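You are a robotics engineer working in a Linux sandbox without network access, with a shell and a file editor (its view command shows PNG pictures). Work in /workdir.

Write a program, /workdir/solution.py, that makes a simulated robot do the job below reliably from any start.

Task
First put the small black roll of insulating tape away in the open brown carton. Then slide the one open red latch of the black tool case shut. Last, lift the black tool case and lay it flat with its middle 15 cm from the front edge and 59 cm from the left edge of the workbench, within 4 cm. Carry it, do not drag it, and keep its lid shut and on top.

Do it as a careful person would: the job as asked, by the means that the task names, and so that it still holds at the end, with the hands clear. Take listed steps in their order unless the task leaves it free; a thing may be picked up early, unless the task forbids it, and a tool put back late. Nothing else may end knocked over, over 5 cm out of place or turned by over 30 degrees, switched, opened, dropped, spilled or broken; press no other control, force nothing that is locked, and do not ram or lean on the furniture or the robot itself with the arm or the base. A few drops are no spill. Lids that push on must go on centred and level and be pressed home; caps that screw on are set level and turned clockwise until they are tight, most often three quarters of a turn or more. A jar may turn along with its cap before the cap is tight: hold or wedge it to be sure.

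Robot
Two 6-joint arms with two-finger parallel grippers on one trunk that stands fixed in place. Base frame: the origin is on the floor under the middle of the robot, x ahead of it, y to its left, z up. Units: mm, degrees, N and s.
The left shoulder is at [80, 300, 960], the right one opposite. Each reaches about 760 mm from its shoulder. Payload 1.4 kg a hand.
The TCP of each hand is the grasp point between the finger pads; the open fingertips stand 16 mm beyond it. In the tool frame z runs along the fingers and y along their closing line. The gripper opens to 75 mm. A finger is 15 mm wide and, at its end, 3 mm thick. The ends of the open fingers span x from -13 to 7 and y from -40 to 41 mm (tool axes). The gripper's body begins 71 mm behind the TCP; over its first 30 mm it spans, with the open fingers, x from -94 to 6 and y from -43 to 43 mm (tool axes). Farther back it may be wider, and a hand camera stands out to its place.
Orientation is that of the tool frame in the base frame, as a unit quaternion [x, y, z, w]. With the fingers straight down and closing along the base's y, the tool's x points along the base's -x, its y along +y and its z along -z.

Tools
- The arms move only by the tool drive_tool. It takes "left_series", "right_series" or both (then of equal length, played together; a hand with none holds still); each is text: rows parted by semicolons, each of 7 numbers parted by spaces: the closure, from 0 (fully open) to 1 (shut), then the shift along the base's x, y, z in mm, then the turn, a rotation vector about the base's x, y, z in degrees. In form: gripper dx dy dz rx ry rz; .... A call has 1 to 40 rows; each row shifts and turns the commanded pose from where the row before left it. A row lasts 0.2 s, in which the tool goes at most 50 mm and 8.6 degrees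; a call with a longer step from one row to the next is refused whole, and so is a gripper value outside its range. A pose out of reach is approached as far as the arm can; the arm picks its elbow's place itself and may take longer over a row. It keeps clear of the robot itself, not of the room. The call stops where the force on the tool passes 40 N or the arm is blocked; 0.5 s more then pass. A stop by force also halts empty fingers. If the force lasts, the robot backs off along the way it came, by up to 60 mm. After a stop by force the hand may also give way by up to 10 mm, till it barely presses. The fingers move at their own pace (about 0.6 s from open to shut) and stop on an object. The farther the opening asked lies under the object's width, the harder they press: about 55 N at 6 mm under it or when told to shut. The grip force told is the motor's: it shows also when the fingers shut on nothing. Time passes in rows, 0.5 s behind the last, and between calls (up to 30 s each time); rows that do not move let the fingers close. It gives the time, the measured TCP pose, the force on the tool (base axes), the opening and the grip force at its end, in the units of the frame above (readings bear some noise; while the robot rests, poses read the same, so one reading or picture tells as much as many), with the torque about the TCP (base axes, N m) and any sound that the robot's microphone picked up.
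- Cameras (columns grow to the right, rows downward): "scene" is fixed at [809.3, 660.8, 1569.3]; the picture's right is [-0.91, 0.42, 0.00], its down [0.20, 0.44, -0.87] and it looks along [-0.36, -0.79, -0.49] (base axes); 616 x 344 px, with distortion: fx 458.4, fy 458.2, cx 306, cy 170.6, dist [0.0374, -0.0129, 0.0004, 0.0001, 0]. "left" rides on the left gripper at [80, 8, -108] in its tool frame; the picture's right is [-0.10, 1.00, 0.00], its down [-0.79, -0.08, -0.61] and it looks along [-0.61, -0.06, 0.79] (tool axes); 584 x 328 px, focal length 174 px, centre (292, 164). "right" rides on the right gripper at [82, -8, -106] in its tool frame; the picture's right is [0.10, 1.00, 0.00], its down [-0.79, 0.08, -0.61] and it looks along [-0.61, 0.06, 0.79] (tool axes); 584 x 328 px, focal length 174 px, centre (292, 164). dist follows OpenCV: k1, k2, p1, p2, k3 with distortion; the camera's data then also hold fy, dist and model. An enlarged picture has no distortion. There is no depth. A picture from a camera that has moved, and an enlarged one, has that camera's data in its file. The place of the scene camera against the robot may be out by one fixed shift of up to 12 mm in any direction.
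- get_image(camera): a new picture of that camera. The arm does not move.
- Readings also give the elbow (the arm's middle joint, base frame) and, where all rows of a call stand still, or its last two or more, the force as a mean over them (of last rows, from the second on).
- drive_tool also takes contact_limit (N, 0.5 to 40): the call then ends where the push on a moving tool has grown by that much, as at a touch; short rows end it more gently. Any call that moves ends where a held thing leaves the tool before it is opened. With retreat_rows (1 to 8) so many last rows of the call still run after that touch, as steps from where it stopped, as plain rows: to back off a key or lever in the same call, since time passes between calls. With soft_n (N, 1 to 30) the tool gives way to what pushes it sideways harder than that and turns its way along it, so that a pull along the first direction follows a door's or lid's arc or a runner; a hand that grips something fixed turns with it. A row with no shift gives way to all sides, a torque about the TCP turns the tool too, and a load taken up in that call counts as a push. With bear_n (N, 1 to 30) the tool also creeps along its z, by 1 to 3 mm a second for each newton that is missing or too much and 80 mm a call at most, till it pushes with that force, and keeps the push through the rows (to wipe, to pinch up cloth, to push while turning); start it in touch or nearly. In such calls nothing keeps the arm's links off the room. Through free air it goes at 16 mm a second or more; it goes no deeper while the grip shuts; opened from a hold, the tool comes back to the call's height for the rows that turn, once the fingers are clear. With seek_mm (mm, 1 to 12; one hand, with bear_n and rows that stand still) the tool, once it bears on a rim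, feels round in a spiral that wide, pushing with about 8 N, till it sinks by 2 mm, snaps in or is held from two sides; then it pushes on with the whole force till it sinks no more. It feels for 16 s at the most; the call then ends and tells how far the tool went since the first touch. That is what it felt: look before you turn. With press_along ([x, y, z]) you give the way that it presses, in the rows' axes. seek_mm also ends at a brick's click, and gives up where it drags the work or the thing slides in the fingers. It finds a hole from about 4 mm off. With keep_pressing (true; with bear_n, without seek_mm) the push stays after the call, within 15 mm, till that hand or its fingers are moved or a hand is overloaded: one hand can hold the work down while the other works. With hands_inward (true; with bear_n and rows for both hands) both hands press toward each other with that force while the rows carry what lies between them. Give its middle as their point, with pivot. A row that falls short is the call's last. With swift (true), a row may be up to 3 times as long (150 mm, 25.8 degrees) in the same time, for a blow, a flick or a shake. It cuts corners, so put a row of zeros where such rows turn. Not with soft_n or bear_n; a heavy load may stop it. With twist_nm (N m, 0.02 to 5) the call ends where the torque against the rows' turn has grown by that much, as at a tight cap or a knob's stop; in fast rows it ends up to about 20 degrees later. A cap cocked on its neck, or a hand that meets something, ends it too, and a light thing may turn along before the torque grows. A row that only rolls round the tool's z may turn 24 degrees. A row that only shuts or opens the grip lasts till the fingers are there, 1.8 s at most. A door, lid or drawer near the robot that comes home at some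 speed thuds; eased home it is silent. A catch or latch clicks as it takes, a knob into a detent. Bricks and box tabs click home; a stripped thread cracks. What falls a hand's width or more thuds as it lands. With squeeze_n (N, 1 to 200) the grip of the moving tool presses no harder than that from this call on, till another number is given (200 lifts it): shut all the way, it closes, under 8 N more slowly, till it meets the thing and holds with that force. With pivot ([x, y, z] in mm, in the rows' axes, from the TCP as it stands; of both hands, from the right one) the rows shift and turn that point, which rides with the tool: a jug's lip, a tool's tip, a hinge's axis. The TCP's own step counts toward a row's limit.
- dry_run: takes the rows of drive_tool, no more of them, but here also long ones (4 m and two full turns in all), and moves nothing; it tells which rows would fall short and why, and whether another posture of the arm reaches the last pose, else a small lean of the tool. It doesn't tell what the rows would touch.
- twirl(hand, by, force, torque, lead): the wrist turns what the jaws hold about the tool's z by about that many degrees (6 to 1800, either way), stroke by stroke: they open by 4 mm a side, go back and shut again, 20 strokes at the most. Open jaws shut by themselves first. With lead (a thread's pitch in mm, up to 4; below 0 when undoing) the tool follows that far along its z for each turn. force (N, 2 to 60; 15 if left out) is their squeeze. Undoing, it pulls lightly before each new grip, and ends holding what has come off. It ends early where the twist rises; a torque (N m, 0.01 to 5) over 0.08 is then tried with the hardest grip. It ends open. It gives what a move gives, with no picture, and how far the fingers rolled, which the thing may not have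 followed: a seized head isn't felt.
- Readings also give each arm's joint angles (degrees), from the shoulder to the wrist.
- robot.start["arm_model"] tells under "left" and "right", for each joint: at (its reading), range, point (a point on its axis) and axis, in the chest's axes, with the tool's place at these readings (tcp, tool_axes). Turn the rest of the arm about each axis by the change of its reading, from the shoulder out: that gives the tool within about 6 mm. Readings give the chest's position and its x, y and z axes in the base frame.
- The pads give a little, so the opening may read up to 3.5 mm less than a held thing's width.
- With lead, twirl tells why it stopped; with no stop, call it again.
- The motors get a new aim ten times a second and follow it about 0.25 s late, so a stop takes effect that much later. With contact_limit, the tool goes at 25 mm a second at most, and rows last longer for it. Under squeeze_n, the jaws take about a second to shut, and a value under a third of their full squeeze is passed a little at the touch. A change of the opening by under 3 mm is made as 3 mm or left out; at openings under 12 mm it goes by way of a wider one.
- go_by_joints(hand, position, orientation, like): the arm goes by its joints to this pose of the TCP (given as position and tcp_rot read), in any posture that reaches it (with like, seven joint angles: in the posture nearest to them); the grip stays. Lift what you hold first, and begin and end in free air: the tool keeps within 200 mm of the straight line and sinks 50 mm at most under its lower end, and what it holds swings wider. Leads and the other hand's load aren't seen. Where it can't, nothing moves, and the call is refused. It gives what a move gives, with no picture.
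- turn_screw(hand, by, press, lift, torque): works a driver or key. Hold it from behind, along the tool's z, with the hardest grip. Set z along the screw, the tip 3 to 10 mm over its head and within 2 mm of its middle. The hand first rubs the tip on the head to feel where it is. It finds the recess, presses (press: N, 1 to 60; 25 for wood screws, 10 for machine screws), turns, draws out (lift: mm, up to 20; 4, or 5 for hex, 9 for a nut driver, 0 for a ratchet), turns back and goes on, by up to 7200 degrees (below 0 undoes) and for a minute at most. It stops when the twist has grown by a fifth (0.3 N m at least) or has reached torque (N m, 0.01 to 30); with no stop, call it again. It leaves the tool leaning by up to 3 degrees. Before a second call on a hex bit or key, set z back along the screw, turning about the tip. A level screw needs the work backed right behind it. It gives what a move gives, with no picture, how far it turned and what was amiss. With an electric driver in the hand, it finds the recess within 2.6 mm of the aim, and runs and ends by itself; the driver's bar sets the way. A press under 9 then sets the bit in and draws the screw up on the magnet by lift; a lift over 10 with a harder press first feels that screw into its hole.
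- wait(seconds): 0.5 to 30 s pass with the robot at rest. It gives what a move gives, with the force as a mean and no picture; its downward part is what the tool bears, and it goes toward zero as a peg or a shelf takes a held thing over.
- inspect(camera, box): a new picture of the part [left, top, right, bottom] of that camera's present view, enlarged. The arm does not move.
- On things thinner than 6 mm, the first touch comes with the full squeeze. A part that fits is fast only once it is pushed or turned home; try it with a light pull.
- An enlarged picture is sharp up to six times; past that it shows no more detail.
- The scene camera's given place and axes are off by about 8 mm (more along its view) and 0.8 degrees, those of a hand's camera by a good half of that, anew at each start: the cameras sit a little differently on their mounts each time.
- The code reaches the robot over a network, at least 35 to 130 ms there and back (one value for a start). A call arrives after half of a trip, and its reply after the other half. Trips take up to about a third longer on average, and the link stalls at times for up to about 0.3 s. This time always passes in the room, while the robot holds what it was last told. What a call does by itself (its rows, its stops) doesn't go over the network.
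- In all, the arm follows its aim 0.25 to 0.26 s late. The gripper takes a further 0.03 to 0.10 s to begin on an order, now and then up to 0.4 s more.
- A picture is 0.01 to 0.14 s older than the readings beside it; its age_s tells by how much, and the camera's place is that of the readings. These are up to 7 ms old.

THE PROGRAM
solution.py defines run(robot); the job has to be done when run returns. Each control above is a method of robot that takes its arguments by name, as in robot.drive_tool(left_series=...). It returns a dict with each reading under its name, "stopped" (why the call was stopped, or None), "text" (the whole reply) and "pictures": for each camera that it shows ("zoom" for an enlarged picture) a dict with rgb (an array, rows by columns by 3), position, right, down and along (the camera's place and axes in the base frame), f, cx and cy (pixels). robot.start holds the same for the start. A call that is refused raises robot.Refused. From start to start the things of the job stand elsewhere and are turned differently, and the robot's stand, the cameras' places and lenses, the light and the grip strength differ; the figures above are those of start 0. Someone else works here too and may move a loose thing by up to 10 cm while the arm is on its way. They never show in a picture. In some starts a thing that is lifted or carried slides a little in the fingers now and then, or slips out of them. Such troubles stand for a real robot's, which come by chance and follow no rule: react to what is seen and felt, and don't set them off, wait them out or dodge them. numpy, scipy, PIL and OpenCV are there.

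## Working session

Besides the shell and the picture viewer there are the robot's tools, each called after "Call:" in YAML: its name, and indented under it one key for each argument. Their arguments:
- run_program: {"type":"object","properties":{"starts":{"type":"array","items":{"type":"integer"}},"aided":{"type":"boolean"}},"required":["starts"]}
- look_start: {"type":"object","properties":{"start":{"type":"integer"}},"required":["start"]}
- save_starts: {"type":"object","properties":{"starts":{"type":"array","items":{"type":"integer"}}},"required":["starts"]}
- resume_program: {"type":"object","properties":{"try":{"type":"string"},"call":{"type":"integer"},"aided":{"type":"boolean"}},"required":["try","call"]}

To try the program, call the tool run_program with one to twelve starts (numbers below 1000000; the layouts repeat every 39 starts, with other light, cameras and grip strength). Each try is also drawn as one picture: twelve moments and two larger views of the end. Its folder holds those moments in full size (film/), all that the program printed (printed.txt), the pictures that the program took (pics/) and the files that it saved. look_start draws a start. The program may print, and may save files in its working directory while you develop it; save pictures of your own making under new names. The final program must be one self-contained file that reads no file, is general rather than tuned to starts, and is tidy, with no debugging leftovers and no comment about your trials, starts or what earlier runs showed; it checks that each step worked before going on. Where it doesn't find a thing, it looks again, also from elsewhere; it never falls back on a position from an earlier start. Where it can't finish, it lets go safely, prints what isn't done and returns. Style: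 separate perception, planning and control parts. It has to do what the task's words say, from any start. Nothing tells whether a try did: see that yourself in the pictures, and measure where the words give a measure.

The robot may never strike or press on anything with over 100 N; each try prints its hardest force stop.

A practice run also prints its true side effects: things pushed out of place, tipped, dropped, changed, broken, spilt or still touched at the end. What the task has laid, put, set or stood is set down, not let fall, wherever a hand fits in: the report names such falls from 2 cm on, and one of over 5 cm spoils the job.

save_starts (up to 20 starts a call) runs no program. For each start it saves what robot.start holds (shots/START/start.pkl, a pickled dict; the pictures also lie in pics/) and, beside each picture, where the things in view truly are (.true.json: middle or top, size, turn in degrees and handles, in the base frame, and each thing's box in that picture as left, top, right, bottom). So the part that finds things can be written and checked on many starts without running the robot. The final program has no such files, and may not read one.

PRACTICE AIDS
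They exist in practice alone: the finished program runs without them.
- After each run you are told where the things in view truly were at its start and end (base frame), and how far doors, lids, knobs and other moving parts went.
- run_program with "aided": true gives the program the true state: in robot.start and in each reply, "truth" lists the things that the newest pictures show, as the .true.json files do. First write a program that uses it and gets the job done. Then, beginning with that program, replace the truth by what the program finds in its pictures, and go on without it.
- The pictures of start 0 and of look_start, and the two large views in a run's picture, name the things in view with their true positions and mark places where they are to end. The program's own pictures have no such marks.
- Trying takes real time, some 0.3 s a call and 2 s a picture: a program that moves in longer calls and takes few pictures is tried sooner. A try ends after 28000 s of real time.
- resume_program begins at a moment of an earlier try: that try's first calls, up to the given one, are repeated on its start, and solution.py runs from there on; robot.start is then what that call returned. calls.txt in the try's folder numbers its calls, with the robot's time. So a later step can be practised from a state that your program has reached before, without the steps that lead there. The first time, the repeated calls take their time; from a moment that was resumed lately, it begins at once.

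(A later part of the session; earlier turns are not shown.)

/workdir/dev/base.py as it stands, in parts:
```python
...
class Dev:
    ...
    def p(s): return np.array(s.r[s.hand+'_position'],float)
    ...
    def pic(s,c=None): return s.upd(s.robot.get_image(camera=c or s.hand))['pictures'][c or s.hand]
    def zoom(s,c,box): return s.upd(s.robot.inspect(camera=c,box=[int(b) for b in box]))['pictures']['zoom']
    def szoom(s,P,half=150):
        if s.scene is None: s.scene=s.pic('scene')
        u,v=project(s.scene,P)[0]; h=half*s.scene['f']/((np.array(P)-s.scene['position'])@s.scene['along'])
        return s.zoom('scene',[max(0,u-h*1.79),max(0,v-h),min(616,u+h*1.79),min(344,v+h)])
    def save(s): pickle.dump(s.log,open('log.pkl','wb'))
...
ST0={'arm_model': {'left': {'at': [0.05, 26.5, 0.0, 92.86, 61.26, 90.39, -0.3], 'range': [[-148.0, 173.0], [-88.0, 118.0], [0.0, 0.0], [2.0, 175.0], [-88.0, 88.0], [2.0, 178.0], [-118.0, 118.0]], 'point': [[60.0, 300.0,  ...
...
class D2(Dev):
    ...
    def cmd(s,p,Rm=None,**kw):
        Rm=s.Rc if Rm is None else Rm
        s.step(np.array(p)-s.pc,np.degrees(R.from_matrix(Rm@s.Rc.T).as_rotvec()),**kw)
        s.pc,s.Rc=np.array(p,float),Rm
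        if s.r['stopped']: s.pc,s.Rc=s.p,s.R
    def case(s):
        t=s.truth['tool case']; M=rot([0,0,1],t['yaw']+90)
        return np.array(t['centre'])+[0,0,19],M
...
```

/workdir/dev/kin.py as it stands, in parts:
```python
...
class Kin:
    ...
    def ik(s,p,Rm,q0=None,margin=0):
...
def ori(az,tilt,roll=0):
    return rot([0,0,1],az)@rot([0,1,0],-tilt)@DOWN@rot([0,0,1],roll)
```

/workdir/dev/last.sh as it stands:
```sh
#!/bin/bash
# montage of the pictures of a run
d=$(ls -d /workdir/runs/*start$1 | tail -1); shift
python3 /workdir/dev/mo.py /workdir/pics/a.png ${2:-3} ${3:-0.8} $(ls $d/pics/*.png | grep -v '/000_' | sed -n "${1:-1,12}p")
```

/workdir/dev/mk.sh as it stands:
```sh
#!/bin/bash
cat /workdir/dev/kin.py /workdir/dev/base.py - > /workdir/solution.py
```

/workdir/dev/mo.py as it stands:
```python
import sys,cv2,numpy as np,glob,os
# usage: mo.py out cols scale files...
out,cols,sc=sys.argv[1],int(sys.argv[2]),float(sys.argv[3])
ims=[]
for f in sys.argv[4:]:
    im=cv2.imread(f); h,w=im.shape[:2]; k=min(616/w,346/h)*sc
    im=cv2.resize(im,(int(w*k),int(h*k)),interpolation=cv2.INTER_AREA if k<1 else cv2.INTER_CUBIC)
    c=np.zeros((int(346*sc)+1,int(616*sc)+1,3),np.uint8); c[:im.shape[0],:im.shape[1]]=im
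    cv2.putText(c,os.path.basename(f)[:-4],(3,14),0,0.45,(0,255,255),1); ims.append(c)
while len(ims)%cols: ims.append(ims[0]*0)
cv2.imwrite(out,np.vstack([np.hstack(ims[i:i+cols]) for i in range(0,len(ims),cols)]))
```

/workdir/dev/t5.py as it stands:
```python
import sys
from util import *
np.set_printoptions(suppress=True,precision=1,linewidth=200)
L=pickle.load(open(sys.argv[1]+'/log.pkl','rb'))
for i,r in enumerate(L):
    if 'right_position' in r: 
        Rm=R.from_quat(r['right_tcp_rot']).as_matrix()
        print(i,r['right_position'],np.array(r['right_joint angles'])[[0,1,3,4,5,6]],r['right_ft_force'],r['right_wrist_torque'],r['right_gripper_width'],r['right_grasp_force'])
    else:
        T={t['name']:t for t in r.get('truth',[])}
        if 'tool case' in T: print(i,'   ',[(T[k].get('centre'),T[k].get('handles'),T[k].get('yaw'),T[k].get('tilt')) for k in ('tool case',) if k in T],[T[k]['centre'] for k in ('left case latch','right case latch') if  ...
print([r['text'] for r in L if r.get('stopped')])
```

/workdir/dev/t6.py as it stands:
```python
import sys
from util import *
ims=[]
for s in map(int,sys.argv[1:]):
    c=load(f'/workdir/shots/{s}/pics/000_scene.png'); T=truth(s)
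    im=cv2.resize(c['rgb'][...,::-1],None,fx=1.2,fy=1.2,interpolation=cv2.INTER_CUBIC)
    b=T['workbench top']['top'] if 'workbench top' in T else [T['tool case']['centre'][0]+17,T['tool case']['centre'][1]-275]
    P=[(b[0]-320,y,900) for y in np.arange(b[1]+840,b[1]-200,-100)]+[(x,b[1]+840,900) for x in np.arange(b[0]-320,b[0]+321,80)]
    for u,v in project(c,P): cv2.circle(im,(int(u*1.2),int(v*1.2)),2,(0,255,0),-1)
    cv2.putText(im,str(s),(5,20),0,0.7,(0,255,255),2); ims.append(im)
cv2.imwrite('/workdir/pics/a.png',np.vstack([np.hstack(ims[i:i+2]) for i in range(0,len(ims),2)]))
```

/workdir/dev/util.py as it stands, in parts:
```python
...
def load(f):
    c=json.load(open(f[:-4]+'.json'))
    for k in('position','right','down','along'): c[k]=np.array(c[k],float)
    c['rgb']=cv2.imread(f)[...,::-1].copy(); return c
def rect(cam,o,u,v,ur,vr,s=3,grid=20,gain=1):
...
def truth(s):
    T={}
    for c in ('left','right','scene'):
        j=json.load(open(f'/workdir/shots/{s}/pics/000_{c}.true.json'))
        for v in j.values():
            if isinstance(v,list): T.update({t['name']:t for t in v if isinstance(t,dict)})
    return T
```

View /workdir/pics/a.png

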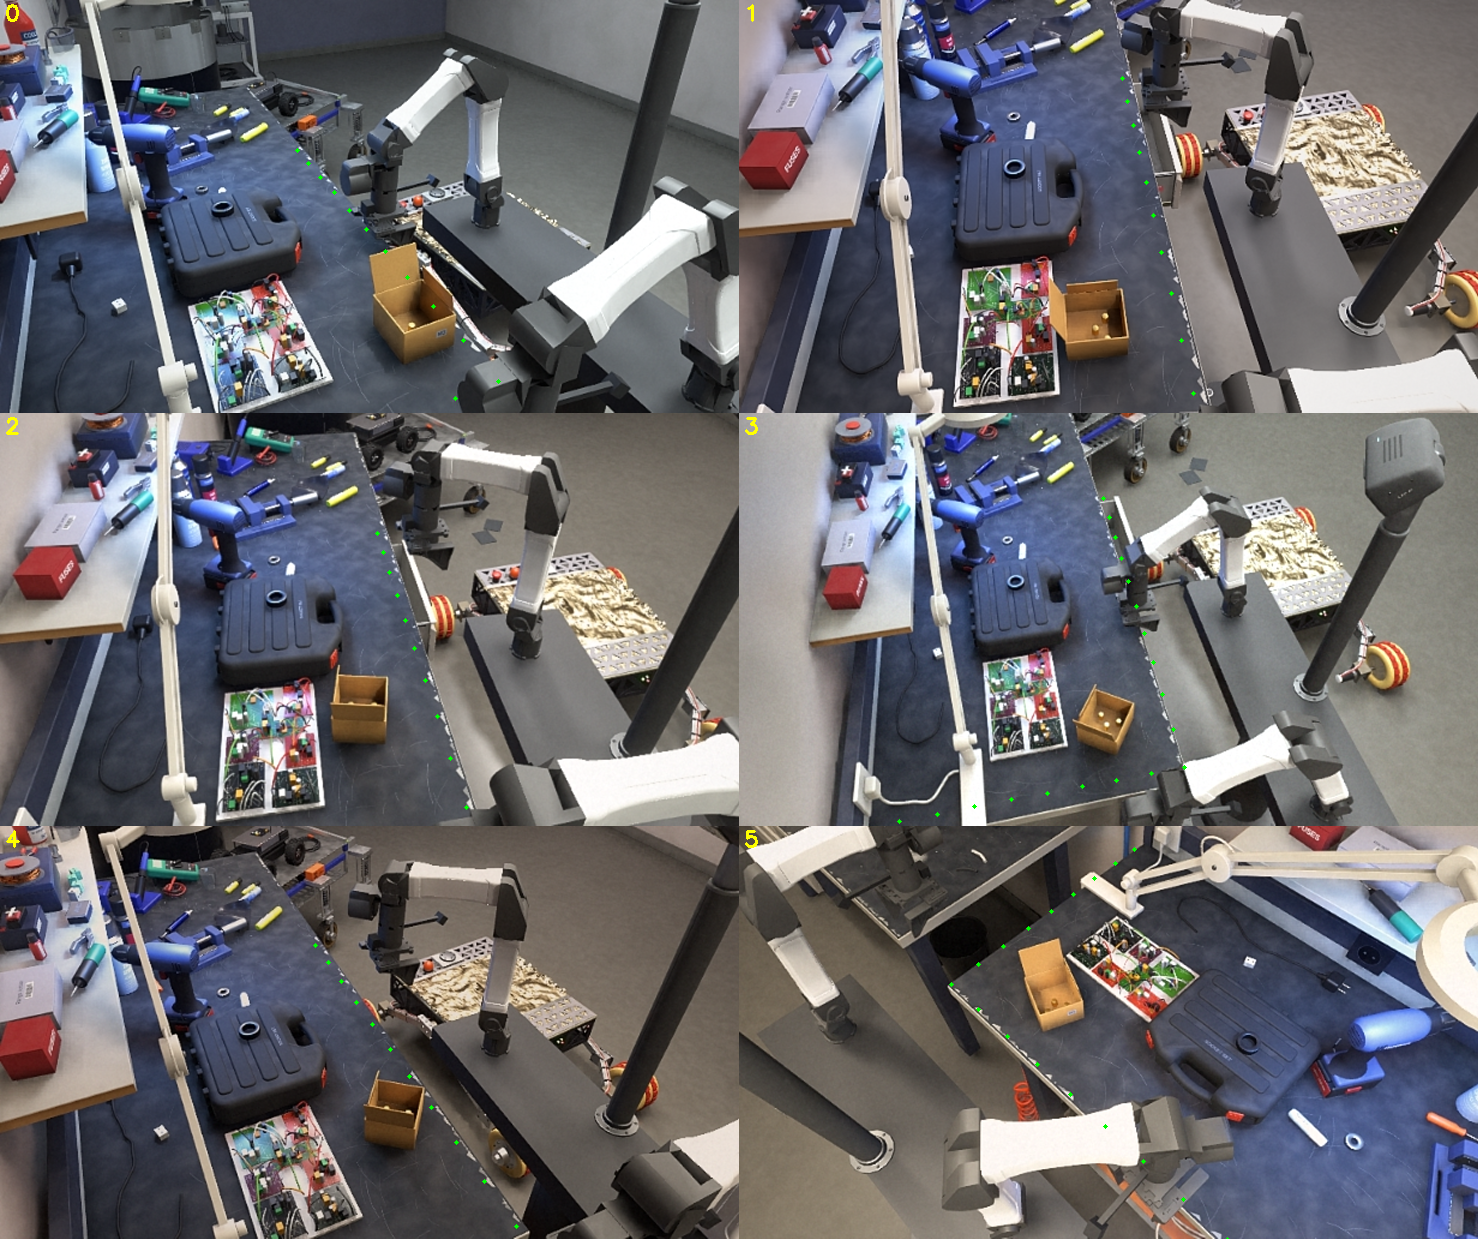

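```bash
cd /workdir/dev; sed -e 's/000_scene/000_left/' -e 's/fx=1.2,fy=1.2/fx=1.2,fy=1.2/' t6.py > t7.py; sed -i 's/for u,v in project(c,P): cv2/for u,v in project(c,[p for p in P if (np.array(p)-c["position"])@c["along"]>20]): cv2/' t7.py; python3 t7.py 0 1 2 3 5 21
```

```text
(no output)
```

View /workdir/pics/a.png

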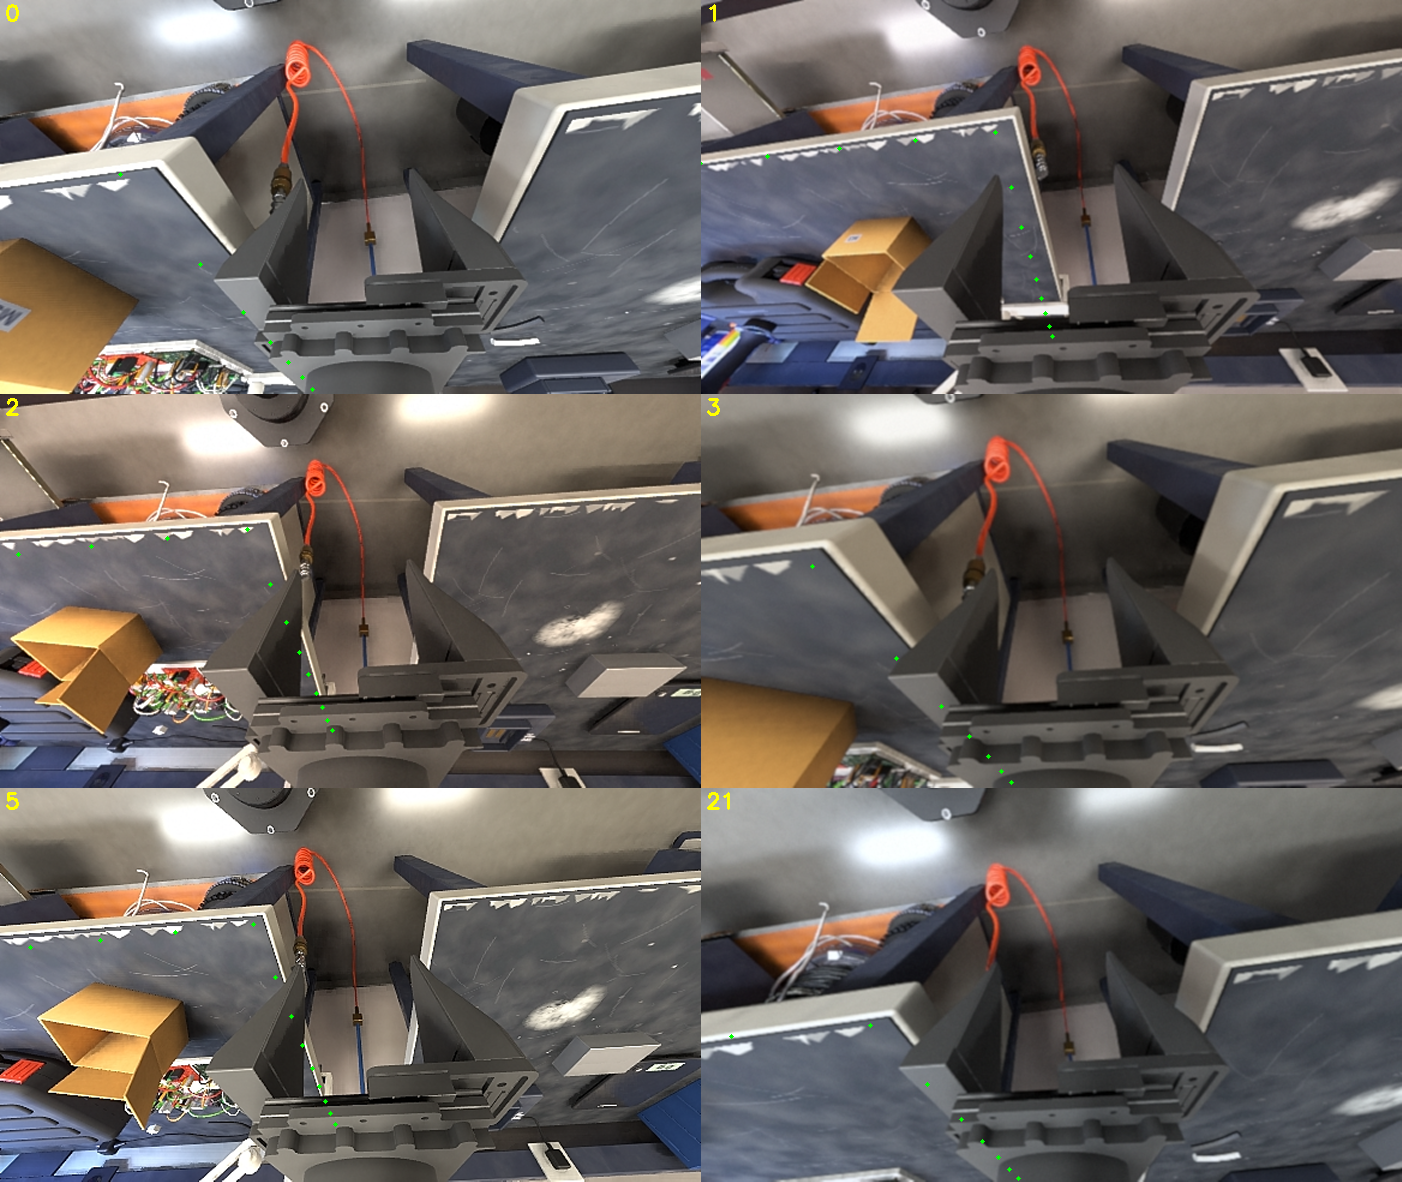

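```bash
cd /workdir/dev; cat > t8.py <<'E'
from util import *
K=Kin(ST0,'right')
for cx,cy in [(613,-335),(663,-435),(713,-335),(713,-385)]:
    c=np.array([cx,cy,0.])
    print(cx,cy,[ (t,round(K.ik(c+[-148,0,1134],ori(0,t))[1])) for t in (20,28,35,45)],[(az,t,r,round(K.ik(c+[-102,140,938],ori(az,t,r))[1])) for az in(0,-30) for t in (30,40) for r in (-90,)])
for s in range(39):
    T=truth(s); c=np.array(T['tool case']['centre']); k=T['small carton']
    print(s,c[:2],(np.array(k['centre'])-c)[:2],k['yaw'],end=' | ')
E
python3 t8.py
./mk.sh <<'E'
def run(robot):
    d=D2(robot); d.quiet=True
    c,M=d.case(); k=np.array(d.truth['small carton']['centre']); tp=np.array(d.truth['insulating tape roll']['centre'])
    def go(p,Rm,**kw): d.cmd(p,Rm,**kw); d.cmd(d.pc+(p-d.p))
    def mint(p,az,roll,t0):
        for t in range(t0,80,2):
            if d.K.ik(p+[8,0,0],ori(az,t,roll),margin=3)[1]<1: return ori(az,t,roll)
    l=np.array(robot.start['left_position']); n=5
    robot.drive_tool(left_series=';'.join(['0 0 0 %.2f 0 0 0'%((1000-l[2])/n)]*n))
    d.pic('left')
    d.cmd([d.p[0],d.p[1],1025],ori(0,5))
    d.pic()
    d.szoom(c,170); d.szoom(k,110)
    go(c+[-148,0,196],ori(0,30)); d.pic(); d.zoom('right',[162,10,422,156])
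    Rt=mint(tp,0,0,30); go(tp-60*Rt[:,2]+[0,0,30],Rt); d.pic(); d.zoom('right',[182,30,402,154])
    go(c+[-190,0,150],ori(0,35))
    Rl=ori(-15,38,-75); p=c+[-110,140,0]; go(p-80*Rl[:,2]+[0,0,80],Rl,g=1); go(p-80*Rl[:,2]+[0,0,20],Rl); d.pic()
    go(c+[-190,0,150],ori(0,35,20),g=0.3)
    Rg=ori(0,22,115); p=c+[-127,53,-7]; go(p-75*Rg[:,2],Rg); d.pic()
    go(c+[-190,0,150],ori(0,35,20),g=0.8)
    az=np.degrees(np.arctan2(k[1]+300,k[0]-80)); p=np.r_[k[:2],1090]
    Rk=mint(p,az,0,10); go(p,Rk); d.pic(); d.zoom('right',[182,0,402,124])
    d.save()
E
```

```text
613 -335 [(20, 120), (28, 41), (35, 0), (45, 0)] [(0, 30, -90, 0), (0, 40, -90, 0), (-30, 30, -90, 0), (-30, 40, -90, 0)]
663 -435 [(20, 59), (28, 40), (35, 37), (45, 0)] [(0, 30, -90, 0), (0, 40, -90, 0), (-30, 30, -90, 0), (-30, 40, -90, 0)]
713 -335 [(20, 67), (28, 46), (35, 34), (45, 0)] [(0, 30, -90, 0), (0, 40, -90, 0), (-30, 30, -90, 9), (-30, 40, -90, 0)]
713 -385 [(20, 70), (28, 50), (35, 40), (45, 0)] [(0, 30, -90, 0), (0, 40, -90, 0), (-30, 30, -90, 0), (-30, 40, -90, 0)]
0 [ 663. -385.] [-222.  401.] -178.0 | 1 [ 613. -335.] [-130.  332.] -91.0 | 2 [ 613. -385.] [-143.  266.] -12.0 | 3 [ 663. -385.] [-154.  415.] -35.0 | 4 [ 613. -435.] [-201.  278.] -38.0 | 5 [ 613. -385.] [-172.  355.] -24.0 | 6 [ 713. -335.] [-247.  365.] -138.0 | 7 [ 613. -435.] [-247.  243.] 30.0 | 8 [ 663. -335.] [-143.  383.] 101.0 | 9 [ 613. -385.] [-183.  343.] 30.0 | 10 [ 663. -385.] [-151.  370.] 77.0 | 11 [ 713. -335.] [-214.  413.] 108.0 | 12 [ 663. -435.] [-216.  321.] 64.0 | 13 [ 713. -335.] [-253.  385.] -60.0 | 14 [ 663. -385.] [-144.  307.] -67.0 | 15 [ 663. -335.] [-228.  388.] 94.0 | 16 [ 613. -385.] [-174.  360.] 78.0 | 17 [ 613. -435.] [-155.  353.] 40.0 | 18 [ 713. -335.] [-252.  358.] 117.0 | 19 [ 663. -335.] [-192.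  229.] -95.0 | 20 [ 663. -385.] [-187.  259.] -63.0 | 21 [ 713. -385.] [-266.  269.] 179.0 | 22 [ 663. -385.] [-158.  269.] 97.0 | 23 [ 663. -385.] [-189.  316.] 106.0 | 24 [ 663. -335.] [-209.  395.] -56.0 | 25 [ 663. -385.] [-180.  341.] 123.0 | 26 [ 663. -335.] [-186.  392.] 102.0 | 27 [ 613. -435.] [-169.  423.] 101.0 | 28 [ 713. -335.] [-237.  235.] 40.0 | 29 [ 713. -335.] [-264.  308.] 174.0 | 30 [ 663. -385.] [-228.  366.] 119.0 | 31 [ 663. -335.] [-154.  326.] 163.0 | 32 [ 663. -385.] [-269.  237.] 85.0 | 33 [ 713. -335.] [-238.  267.] 67.0 | 34 [ 663. -385.] [-228.  236.] 113.0 | 35 [ 663. -385.] [-243.  293.] -152.0 | 36 [ 663. -385.] [-151.  307.] 126.0 | 37 [ 663. -385.] [-231.  221.] 175.0 | 38 [ 713. -335.] [-239.  403.] 117.0 | 
```

Call:
run_program:
  starts: [41,44,59,60,69]
  aided: true

```text
start 41: the program ran to its end; ended at 33 s after 32 calls; force stops 0; side effects: none; picture: runs/015_start41/film.png
truly, at the start (base frame, mm): insulating tape roll middle [620.0, -420.0, 984.0], turned -90.0 degrees; small carton middle [470.0, -119.0, 934.0], turned -12.0 degrees; left case latch middle [511.0, -258.0, 938.0], slid to 26.0 (shut 0.0, open 26.0); tool case middle [613.0, -385.0, 919.0], turned -90.0 degrees; workbench top top [630.0, -660.0, 900.0], turned -90.0 degrees; right case latch middle [498.0, -489.0, 938.0], slid to 0.0 (shut 0.0, open 26.0); cable scrap middle [572.0, 471.0, 904.0], turned -50.0 degrees; tool case lid middle [615.0, -385.0, 962.0], turned to -0.0 degrees (shut 0.0, open 175.0); flux pen middle [591.0, -601.0, 910.0], turned 138.0 degrees; cable scrap middle [633.0, 490.0, 904.0], turned -90.0 degrees; back carton flap middle [483.0, -56.0, 1001.0], turned to -0.0 degrees (shut -100.0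, open 104.0); flux pen cap middle [586.0, -633.0, 910.0], turned 99.0 degrees; brass spacer middle [487.0, -143.0, 914.0], turned 28.0 degrees; brass spacer middle [468.0, -119.0, 914.0], turned 8.0 degrees; side carton flap middle [516.0, -128.0, 986.0], turned to 0.0 degrees (shut -130.0, open 80.0)
truly, at the end (base frame, mm): insulating tape roll middle [620.0, -420.0, 984.0], turned -90.0 degrees; small carton middle [470.0, -119.0, 934.0], turned -12.0 degrees; left case latch middle [511.0, -258.0, 938.0], slid to 26.0 (shut 0.0, open 26.0); tool case middle [613.0, -385.0, 919.0], turned -90.0 degrees; workbench top top [630.0, -660.0, 900.0], turned -90.0 degrees; back carton flap middle [483.0, -56.0, 1001.0], turned to -0.0 degrees (shut -100.0, open 104.0); side carton flap middle [516.0, -128.0, 986.0], turned to 0.0 degrees (shut -130.0, open 80.0); brass spacer middle [468.0, -119.0, 914.0], turned 8.0 degrees; brass spacer middle [487.0, -143.0, 914.0], turned 28.0 degrees; wired control panel middle [646.0, -83.0, 922.0], turned -90.0 degrees; lamp lower arm middle [780.0, -117.0, 1137.0], turned to -0.0 degrees (shut -3.0, open 45.0); cable scrap middle [572.0, 471.0, 904.0], turned -50.0 degrees; tool case lid middle [615.0, -385.0, 962.0], turned to -0.0 degrees (shut 0.0, open 175.0); lamp swivel middle [778.0, 49.0, 1002.0], turned to -0.0 degrees (shut -100.0, open 5.0); right case latch middle [498.0, -489.0, 938.0], slid to 0.0 (shut 0.0, open 26.0)
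truly, parts that move: left case latch slides from 0 (shut) to 26 (open) mm: 26 at the start, 26 to 26 on the way, 26 at the end; right case latch slides from 0 (shut) to 26 (open) mm: 0 at the start, 0 to 0 on the way, 0 at the end; tool case lid turns from 0 (shut) to 175 (open) degrees: -0 at the start, -0 to -0 on the way, -0 at the end; back carton flap turns from -100 (shut) to 104 (open) degrees: -0 at the start, -0 to -0 on the way, -0 at the end; side carton flap turns from -130 (shut) to 80 (open) degrees: 0 at the start, 0 to 0 on the way, 0 at the end; lamp upper arm turns from -30 (shut) to 50 (open) degrees: -0 at the start, -0 to -0 on the way, -0 at the end; right battery release tab slides from 0 (shut) to 3 (open) mm: -0 at the start, -0 to -0 on the way, -0 at the end; lamp lower arm turns from -3 (shut) to 45 (open) degrees: -0 at the start, -0 to -0 on the way, -0 at the end

start 44: the program ran to its end; ended at 30 s after 32 calls; force stops 0; side effects: none; picture: runs/015_start44/film.png
truly, at the start (base frame, mm): insulating tape roll middle [620.0, -420.0, 984.0], turned -90.0 degrees; small carton middle [441.0, -30.0, 934.0], turned -24.0 degrees; left case latch middle [511.0, -258.0, 938.0], slid to 26.0 (shut 0.0, open 26.0); tool case middle [613.0, -385.0, 919.0], turned -90.0 degrees; cable scrap middle [572.0, 471.0, 904.0], turned -50.0 degrees; cable scrap middle [633.0, 490.0, 904.0], turned -90.0 degrees; right case latch middle [498.0, -489.0, 938.0], slid to 0.0 (shut 0.0, open 26.0); back carton flap middle [467.0, 29.0, 1001.0], turned to -0.0 degrees (shut -100.0, open 104.0); side carton flap middle [484.0, -49.0, 986.0], turned to 0.0 degrees (shut -130.0, open 80.0); lamp swivel middle [778.0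, 49.0, 1002.0], turned to -0.0 degrees (shut -100.0, open 5.0); tool case lid middle [615.0, -385.0, 962.0], turned to -0.0 degrees (shut 0.0, open 175.0); wired control panel middle [646.0, -83.0, 922.0], turned -90.0 degrees; lamp clamp cord middle [898.0, 104.0, 912.0]
truly, at the end (base frame, mm): insulating tape roll middle [620.0, -420.0, 984.0], turned -90.0 degrees; small carton middle [441.0, -30.0, 934.0], turned -24.0 degrees; left case latch middle [511.0, -258.0, 938.0], slid to 26.0 (shut 0.0, open 26.0); tool case middle [613.0, -385.0, 919.0], turned -90.0 degrees; back carton flap middle [467.0, 29.0, 1001.0], turned to -0.0 degrees (shut -100.0, open 104.0); side carton flap middle [484.0, -49.0, 986.0], turned to 0.0 degrees (shut -130.0, open 80.0); cable scrap middle [572.0, 471.0, 904.0], turned -50.0 degrees; brass spacer middle [439.0, -29.0, 914.0], turned -4.0 degrees; cable scrap middle [633.0, 490.0, 904.0], turned -90.0 degrees; wired control panel middle [646.0, -83.0, 922.0], turned -90.0 degrees; lamp lower arm middle [780.0, -117.0, 1137.0], turned to -0.0 degrees (shut -3.0, open 45.0); lamp swivel middle [778.0, 49.0, 1002.0], turned to -0.0 degrees (shut -100.0, open 5.0); tool case lid middle [615.0, -385.0, 962.0], turned to -0.0 degrees (shut 0.0, open 175.0); lamp clamp cord middle [898.0, 104.0, 912.0]; battery charger middle [810.0, 625.0, 924.0], turned -90.0 degrees
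truly, parts that move: left case latch slides from 0 (shut) to 26 (open) mm: 26 at the start, 26 to 26 on the way, 26 at the end; right case latch slides from 0 (shut) to 26 (open) mm: 0 at the start, 0 to 0 on the way, 0 at the end; back carton flap turns from -100 (shut) to 104 (open) degrees: -0 at the start, -0 to -0 on the way, -0 at the end; side carton flap turns from -130 (shut) to 80 (open) degrees: 0 at the start, 0 to 0 on the way, 0 at the end; lamp swivel turns from -100 (shut) to 5 (open) degrees: -0 at the start, -0 to -0 on the way, -0 at the end; tool case lid turns from 0 (shut) to 175 (open) degrees: -0 at the start, -0 to -0 on the way, -0 at the end; lamp upper arm turns from -30 (shut) to 50 (open) degrees: -0 at the start, -0 to -0 on the way, -0 at the end; right battery release tab slides from 0 (shut) to 3 (open) mm: -0 at the start, -0 to -0 on the way, -0 at the end

start 59: the program ran to its end; ended at 41 s after 32 calls; force stops 0; side effects: carton side flap was changed; picture: runs/015_start59/film.png
truly, at the start (base frame, mm): insulating tape roll middle [670.0, -420.0, 984.0], turned -90.0 degrees; small carton middle [476.0, -126.0, 934.0], turned -63.0 degrees; left case latch middle [561.0, -258.0, 938.0], slid to 26.0 (shut 0.0, open 26.0); tool case middle [663.0, -385.0, 919.0], turned -90.0 degrees; workbench top top [680.0, -660.0, 900.0], turned -90.0 degrees; brass spacer middle [468.0, -154.0, 914.0], turned -23.0 degrees; brass spacer middle [447.0, -113.0, 914.0], turned -63.0 degrees; brass spacer middle [475.0, -124.0, 914.0], turned -43.0 degrees; side carton flap middle [498.0, -168.0, 986.0], turned to 0.0 degrees (shut -130.0, open 80.0); cable scrap middle [622.0, 471.0, 904.0], turned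 -50.0 degrees; right case latch middle [548.0, -489.0, 938.0], slid to 0.0 (shut 0.0, open 26.0); back carton flap middle [533.0, -96.0, 1001.0], turned to -0.0 degrees (shut -100.0, open 104.0); cable scrap middle [683.0, 490.0, 904.0], turned -90.0 degrees; tool case lid middle [665.0, -385.0, 962.0], turned to -0.0 degrees (shut 0.0, open 175.0); wired control panel middle [696.0, -83.0, 922.0], turned -90.0 degrees; flux pen middle [641.0, -601.0, 910.0], turned 138.0 degrees
truly, at the end (base frame, mm): insulating tape roll middle [670.0, -420.0, 984.0], turned -90.0 degrees; small carton middle [486.0, -129.0, 934.0], turned -54.0 degrees; left case latch middle [561.0, -258.0, 938.0], slid to 26.0 (shut 0.0, open 26.0); tool case middle [663.0, -385.0, 919.0], turned -90.0 degrees; workbench top top [680.0, -660.0, 900.0], turned -90.0 degrees; back carton flap middle [539.0, -92.0, 1001.0], turned to 0.1 degrees (shut -100.0, open 104.0); side carton flap middle [516.0, -172.0, 986.0], turned to -14.8 degrees (shut -130.0, open 80.0); brass spacer middle [455.0, -121.0, 914.0], turned -54.0 degrees; brass spacer middle [485.0, -128.0, 914.0], turned -35.0 degrees; brass spacer middle [482.0, -158.0, 914.0], turned -15.0 degrees; wired control panel middle [696.0, -83.0, 922.0], turned -90.0 degrees; cable scrap middle [622.0, 471.0, 904.0], turned -50.0 degrees; tool case lid middle [665.0, -385.0, 962.0], turned to -0.0 degrees (shut 0.0, open 175.0); cable scrap middle [683.0, 490.0, 904.0], turned -90.0 degrees; lamp lower arm middle [830.0, -117.0, 1137.0], turned to -0.0 degrees (shut -3.0, open 45.0); right case latch middle [548.0, -489.0, 938.0], slid to 0.0 (shut 0.0, open 26.0)
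truly, parts that move: left case latch slides from 0 (shut) to 26 (open) mm: 26 at the start, 26 to 26 on the way, 26 at the end; side carton flap turns from -130 (shut) to 80 (open) degrees: 0 at the start, -14.8 to 0 on the way, -14.8 at the end; right case latch slides from 0 (shut) to 26 (open) mm: 0 at the start, 0 to 0 on the way, 0 at the end; back carton flap turns from -100 (shut) to 104 (open) degrees: -0 at the start, -0 to 0.1 on the way, 0.1 at the end; tool case lid turns from 0 (shut) to 175 (open) degrees: -0 at the start, -0 to -0 on the way, -0 at the end; right battery release tab slides from 0 (shut) to 3 (open) mm: -0 at the start, -0 to -0 on the way, -0 at the end; lamp lower arm turns from -3 (shut) to 45 (open) degrees: -0 at the start, -0 to -0 on the way, -0 at the end

start 60: the program ran to its end; ended at 50 s after 32 calls; force stops 0; side effects: carton tipped; spacer tipped; spacer tipped; spacer tipped; carton was pushed out of place; picture: runs/015_start60/film.png
truly, at the start (base frame, mm): insulating tape roll middle [720.0, -420.0, 984.0], turned -90.0 degrees; small carton middle [447.0, -116.0, 934.0], turned 179.0 degrees; left case latch middle [611.0, -258.0, 938.0], slid to 26.0 (shut 0.0, open 26.0); tool case middle [713.0, -385.0, 919.0], turned -90.0 degrees; workbench top top [730.0, -660.0, 900.0], turned -90.0 degrees; back carton flap middle [446.0, -180.0, 1001.0], turned to -0.0 degrees (shut -100.0, open 104.0); side carton flap middle [400.0, -115.0, 986.0], turned to 0.0 degrees (shut -130.0, open 80.0); brass spacer middle [449.0, -116.0, 914.0], turned -161.0 degrees; brass spacer middle [472.0, -97.0, 914.0], turned 179.0 degrees; cable scrap middle [672.0, 471.0, 904.0], turned -50.0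 degrees; right case latch middle [598.0, -489.0, 938.0], slid to 0.0 (shut 0.0, open 26.0); cable scrap middle [733.0, 490.0, 904.0], turned -90.0 degrees; tool case lid middle [715.0, -385.0, 962.0], turned to -0.0 degrees (shut 0.0, open 175.0)
truly, at the end (base frame, mm): insulating tape roll middle [720.0, -420.0, 984.0], turned -90.0 degrees; small carton middle [491.0, -85.0, 950.0], turned -131.0 degrees; left case latch middle [611.0, -258.0, 938.0], slid to 26.0 (shut 0.0, open 26.0); tool case middle [713.0, -385.0, 919.0], turned -90.0 degrees; workbench top top [730.0, -660.0, 900.0], turned -90.0 degrees; back carton flap middle [494.0, -178.0, 951.0], turned to 2.1 degrees (shut -100.0, open 104.0); side carton flap middle [456.0, -125.0, 907.0], turned to 7.7 degrees (shut -130.0, open 80.0); brass spacer middle [464.0, -47.0, 910.0], turned 138.0 degrees; brass spacer middle [475.0, -56.0, 910.0], turned 136.0 degrees; brass spacer middle [491.0, -69.0, 910.0], turned -41.0 degrees; cable scrap middle [672.0, 471.0, 904.0], turned -50.0 degrees; wired control panel middle [746.0, -83.0, 922.0], turned -90.0 degrees; cable scrap middle [733.0, 490.0, 904.0], turned -90.0 degrees; tool case lid middle [715.0, -385.0, 962.0], turned to -0.0 degrees (shut 0.0, open 175.0)
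truly, parts that move: left case latch slides from 0 (shut) to 26 (open) mm: 26 at the start, 26 to 26 on the way, 26 at the end; back carton flap turns from -100 (shut) to 104 (open) degrees: -0 at the start, -40.7 to 27 on the way, 2.1 at the end; side carton flap turns from -130 (shut) to 80 (open) degrees: 0 at the start, -0.5 to 7.7 on the way, 7.7 at the end; right case latch slides from 0 (shut) to 26 (open) mm: 0 at the start, 0 to 0 on the way, 0 at the end; tool case lid turns from 0 (shut) to 175 (open) degrees: -0 at the start, -0 to -0 on the way, -0 at the end; right battery release tab slides from 0 (shut) to 3 (open) mm: -0 at the start, -0 to -0 on the way, -0 at the end; lamp lower arm turns from -3 (shut) to 45 (open) degrees: -0 at the start, -0 to -0 on the way, -0 at the end

start 69: the program ran to its end; ended at 40 s after 32 calls; force stops 0; side effects: carton back flap was changed; picture: runs/015_start69/film.png
truly, at the start (base frame, mm): insulating tape roll middle [670.0, -420.0, 984.0], turned -90.0 degrees; small carton middle [435.0, -19.0, 934.0], turned 119.0 degrees; left case latch middle [561.0, -258.0, 938.0], slid to 26.0 (shut 0.0, open 26.0); tool case middle [663.0, -385.0, 919.0], turned -90.0 degrees; workbench top top [680.0, -660.0, 900.0], turned -90.0 degrees; cable scrap middle [622.0, 471.0, 904.0], turned -50.0 degrees; back carton flap middle [379.0, -50.0, 1001.0], turned to -0.0 degrees (shut -100.0, open 104.0); side carton flap middle [412.0, 22.0, 986.0], turned to 0.0 degrees (shut -130.0, open 80.0); right case latch middle [548.0, -489.0, 938.0], slid to 0.0 (shut 0.0, open 26.0); brass spacer middle [465.0, -31.0, 914.0], turned 119.0 degrees; cable scrap middle [683.0, 490.0, 904.0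], turned -90.0 degrees; tool case lid middle [665.0, -385.0, 962.0], turned to -0.0 degrees (shut 0.0, open 175.0); wired control panel middle [696.0, -83.0, 922.0], turned -90.0 degrees; flux pen middle [641.0, -601.0, 910.0], turned 138.0 degrees
truly, at the end (base frame, mm): insulating tape roll middle [670.0, -420.0, 984.0], turned -90.0 degrees; small carton middle [434.0, -17.0, 934.0], turned 117.0 degrees; left case latch middle [561.0, -258.0, 938.0], slid to 26.0 (shut 0.0, open 26.0); tool case middle [663.0, -385.0, 919.0], turned -90.0 degrees; workbench top top [680.0, -660.0, 900.0], turned -90.0 degrees; side carton flap middle [413.0, 25.0, 986.0], turned to 0.0 degrees (shut -130.0, open 80.0); back carton flap middle [354.0, -57.0, 970.0], turned to -67.5 degrees (shut -100.0, open 104.0); brass spacer middle [434.0, -19.0, 914.0], turned 137.0 degrees; brass spacer middle [442.0, 11.0, 914.0], turned 156.0 degrees; brass spacer middle [463.0, -31.0, 914.0], turned 117.0 degrees; cable scrap middle [622.0, 471.0, 904.0], turned -50.0 degrees; wired control panel middle [696.0, -83.0, 922.0], turned -90.0 degrees; lamp swivel middle [828.0, 49.0, 1002.0], turned to -0.0 degrees (shut -100.0, open 5.0); lamp lower arm middle [830.0, -117.0, 1137.0], turned to -0.0 degrees (shut -3.0, open 45.0)
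truly, parts that move: left case latch slides from 0 (shut) to 26 (open) mm: 26 at the start, 26 to 26 on the way, 26 at the end; back carton flap turns from -100 (shut) to 104 (open) degrees: -0 at the start, -67.5 to -0 on the way, -67.5 at the end; side carton flap turns from -130 (shut) to 80 (open) degrees: 0 at the start, 0 to 0 on the way, 0 at the end; right case latch slides from 0 (shut) to 26 (open) mm: 0 at the start, 0 to 0 on the way, 0 at the end; tool case lid turns from 0 (shut) to 175 (open) degrees: -0 at the start, -0 to -0 on the way, -0 at the end; right battery release tab slides from 0 (shut) to 3 (open) mm: -0 at the start, -0 to -0 on the way, -0 at the end; lamp upper arm turns from -30 (shut) to 50 (open) degrees: -0 at the start, -0 to -0 on the way, -0 at the end; lamp lower arm turns from -3 (shut) to 45 (open) degrees: -0 at the start, -0 to -0 on the way, -0 at the end
```

```bash
cd /workdir; dev/last.sh 60 1,12 3 0.8; python3 dev/t5.py runs/015_start60 | grep -v '^[0-9]*  ' | cut -c1-90 | tail -22
```

```text
0 [307.0, -300.0, 884.6] [  0.3   7.9 118.4  53.3  90.4  -0.2] [0.2, -0.5, 0.3] [-0.03, 0.
2 [307.3, -299.7, 1021.1] [ 0.3  1.2 93.4 81.4 90.4  0. ] [-3.1, 0.6, -4.0] [-0.02, -0.12,
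6 [453.9, -347.6, 1085.5] [-6.9 26.3 46.6 86.6 88.2 -6.5] [-6.3, 1.8, -5.4] [-0.04, -0.16,
7 [457.4, -348.3, 1085.9] [-6.9 26.9 45.6 86.5 88.3 -6.4] [2.6, -0.4, 1.8] [-0.01, -0.11, 
10 [446.0, -347.0, 947.5] [ -8.9  -3.1 125.   11.7  83.6  -6.6] [4.8, -0.2, 1.6] [-0.1, 0.
11 [654.1, -408.3, 1047.2] [-12.   55.1  18.1  58.5  81.6  -8.1] [-5.5, 1.9, -0.2] [0.0, -
14 [285.3, -301.9, 981.1] [ -0.8 -24.  124.   55.2  89.4  -0.8] [3.7, -1.9, 3.1] [0.07, -0
15 [512.3, -378.3, 1084.7] [-10.4  37.6  30.2  84.3  86.1  -9.3] [-9.4, 1.7, -7.8] [-0.09,
16 [293.6, -143.8, 965.5] [ 54.7   5.7 109.1  61.7 126.3  -3. ] [0.1, 0.3, 1.9] [0.07, 0.0
17 [562.4, -229.2, 1080.2] [ 20.   50.8  16.5  84.5 118.5 -43. ] [-2.9, -0.1, -0.7] [0.13,
18 [294.2, -144.9, 905.6] [ 55.1  10.5 118.6  48.4 127.8  -2.2] [-0.2, -0.9, 1.1] [-0.14, 
19 [552.1, -229.0, 1023.6] [ 20.5  37.5  53.8  63.3 118.6 -42.4] [-9.5, -2.9, -4.1] [-0.04
21 [262.0, -297.7, 968.9] [ -6.6 -30.3 130.6  54.8  84.5  12.8] [2.1, 1.6, 1.9] [-0.11, 0.
22 [516.1, -379.0, 1086.9] [-13.5  38.4  29.   84.1  81.8   7.3] [-9.1, 3.3, -8.8] [-0.1, 
23 [278.6, -240.5, 873.6] [ -2.9 -34.1 162.3  26.5  79.5 112.4] [4.1, -2.2, 2.4] [0.04, 0.
24 [554.1, -328.2, 1002.1] [-12.8  25.8  76.7  53.5  75.9 103.4] [-7.8, 2.4, -2.8] [-0.06,
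26 [244.3, -289.4, 960.5] [ -5.3 -35.4 134.9  55.1  84.4  15.3] [2.8, 0.5, 2.4] [0.01, 0.0
27 [514.1, -384.6, 1087.8] [-14.4  38.2  29.1  84.2  81.1   6.5] [-9.8, 3.1, -8.3] [-0.16,
28 [144.0, -19.6, 951.4] [ 73.9   1.4 108.7  59.  101.7  45.7] [0.1, -6.2, -1.6] [0.01, 0.
29 [398.4, -98.2, 1069.4] [31.1 27.5 48.4 87.  91.8  4.2] [-6.1, -3.4, -4.9] [-0.01, -0.09
[]
```

View /workdir/pics/a.png

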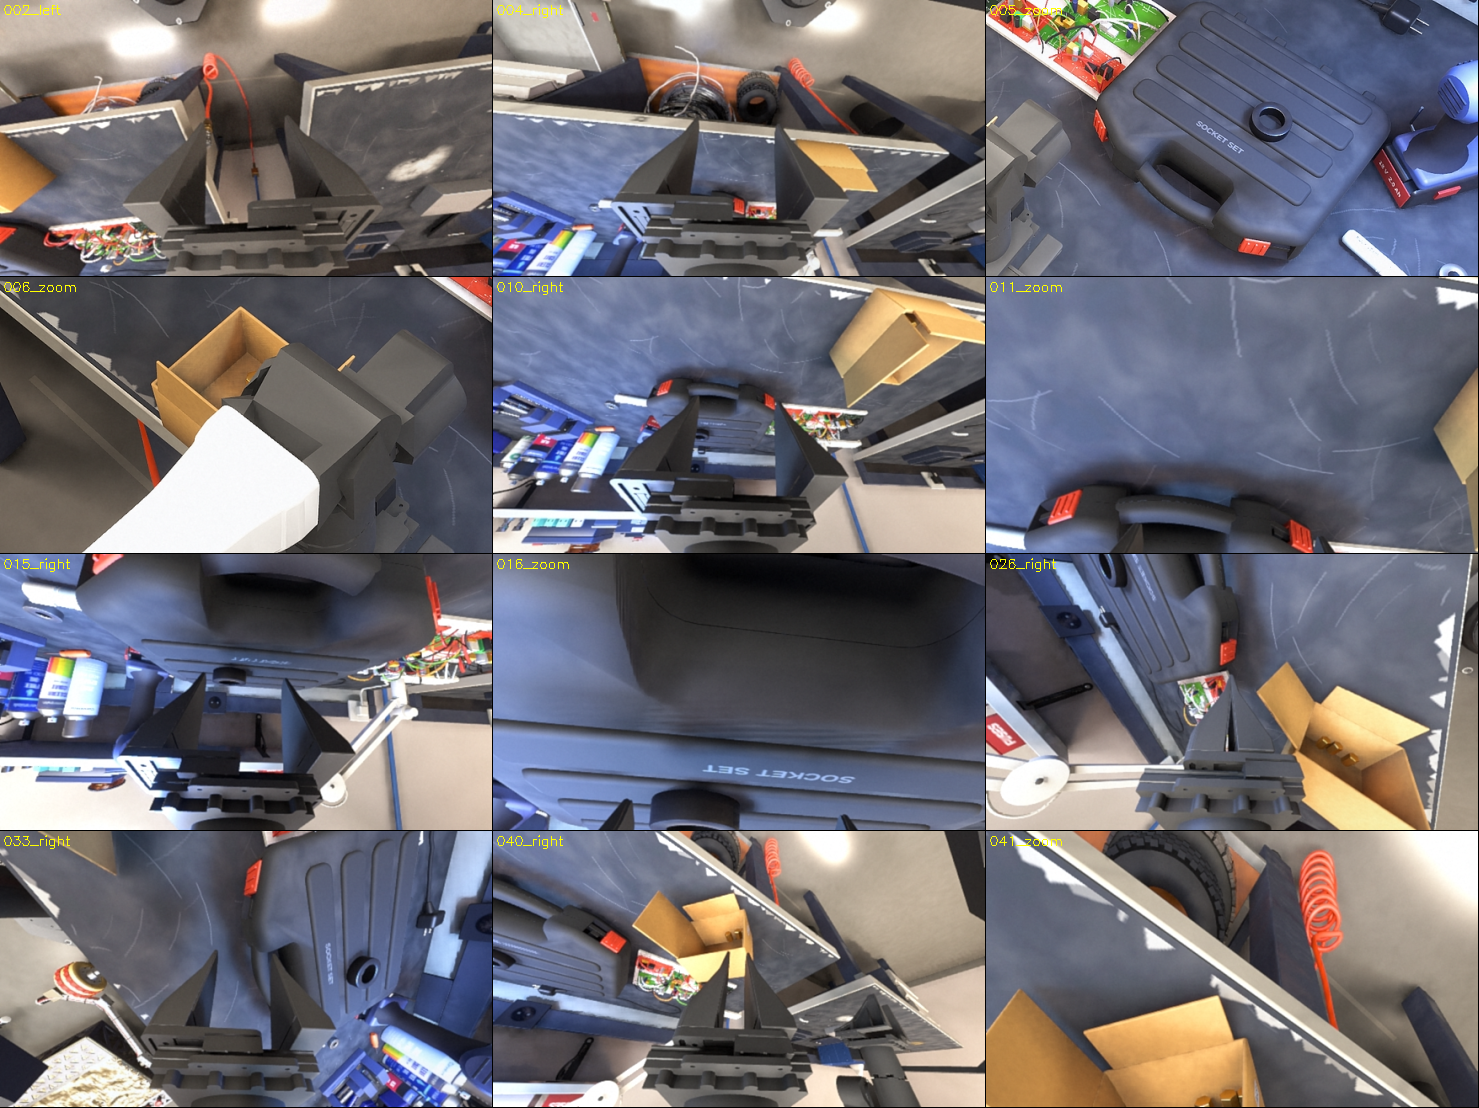

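```bash
cd /workdir/dev; cat > t9.py <<'E'
from util import *
ims=[]
for s in (41,44,59,60,69):
    d=f'/workdir/runs/015_start{s}'; c=np.array(truth(s%39)['tool case']['centre'])
    cam=load(d+'/pics/005_zoom.png')
    ims.append(rect(cam,[c[0],c[1],975],[0,-1,0],[-1,0,0],(-185,185),(-175,175),s=1.35,grid=0,gain=1.5))
cam=load('/workdir/runs/015_start41/pics/010_right.png'); c=truth(2)['tool case']['centre']
ims.append(rect(cam,[c[0],c[1],975],[0,-1,0],[-1,0,0],(-185,185),(-175,175),s=1.35,grid=0,gain=1.5))
cv2.imwrite('/workdir/pics/a.png',np.vstack([np.hstack(ims[i:i+3]) for i in range(0,len(ims),3)]))
E
python3 t9.py
```

```text
(no output)
```

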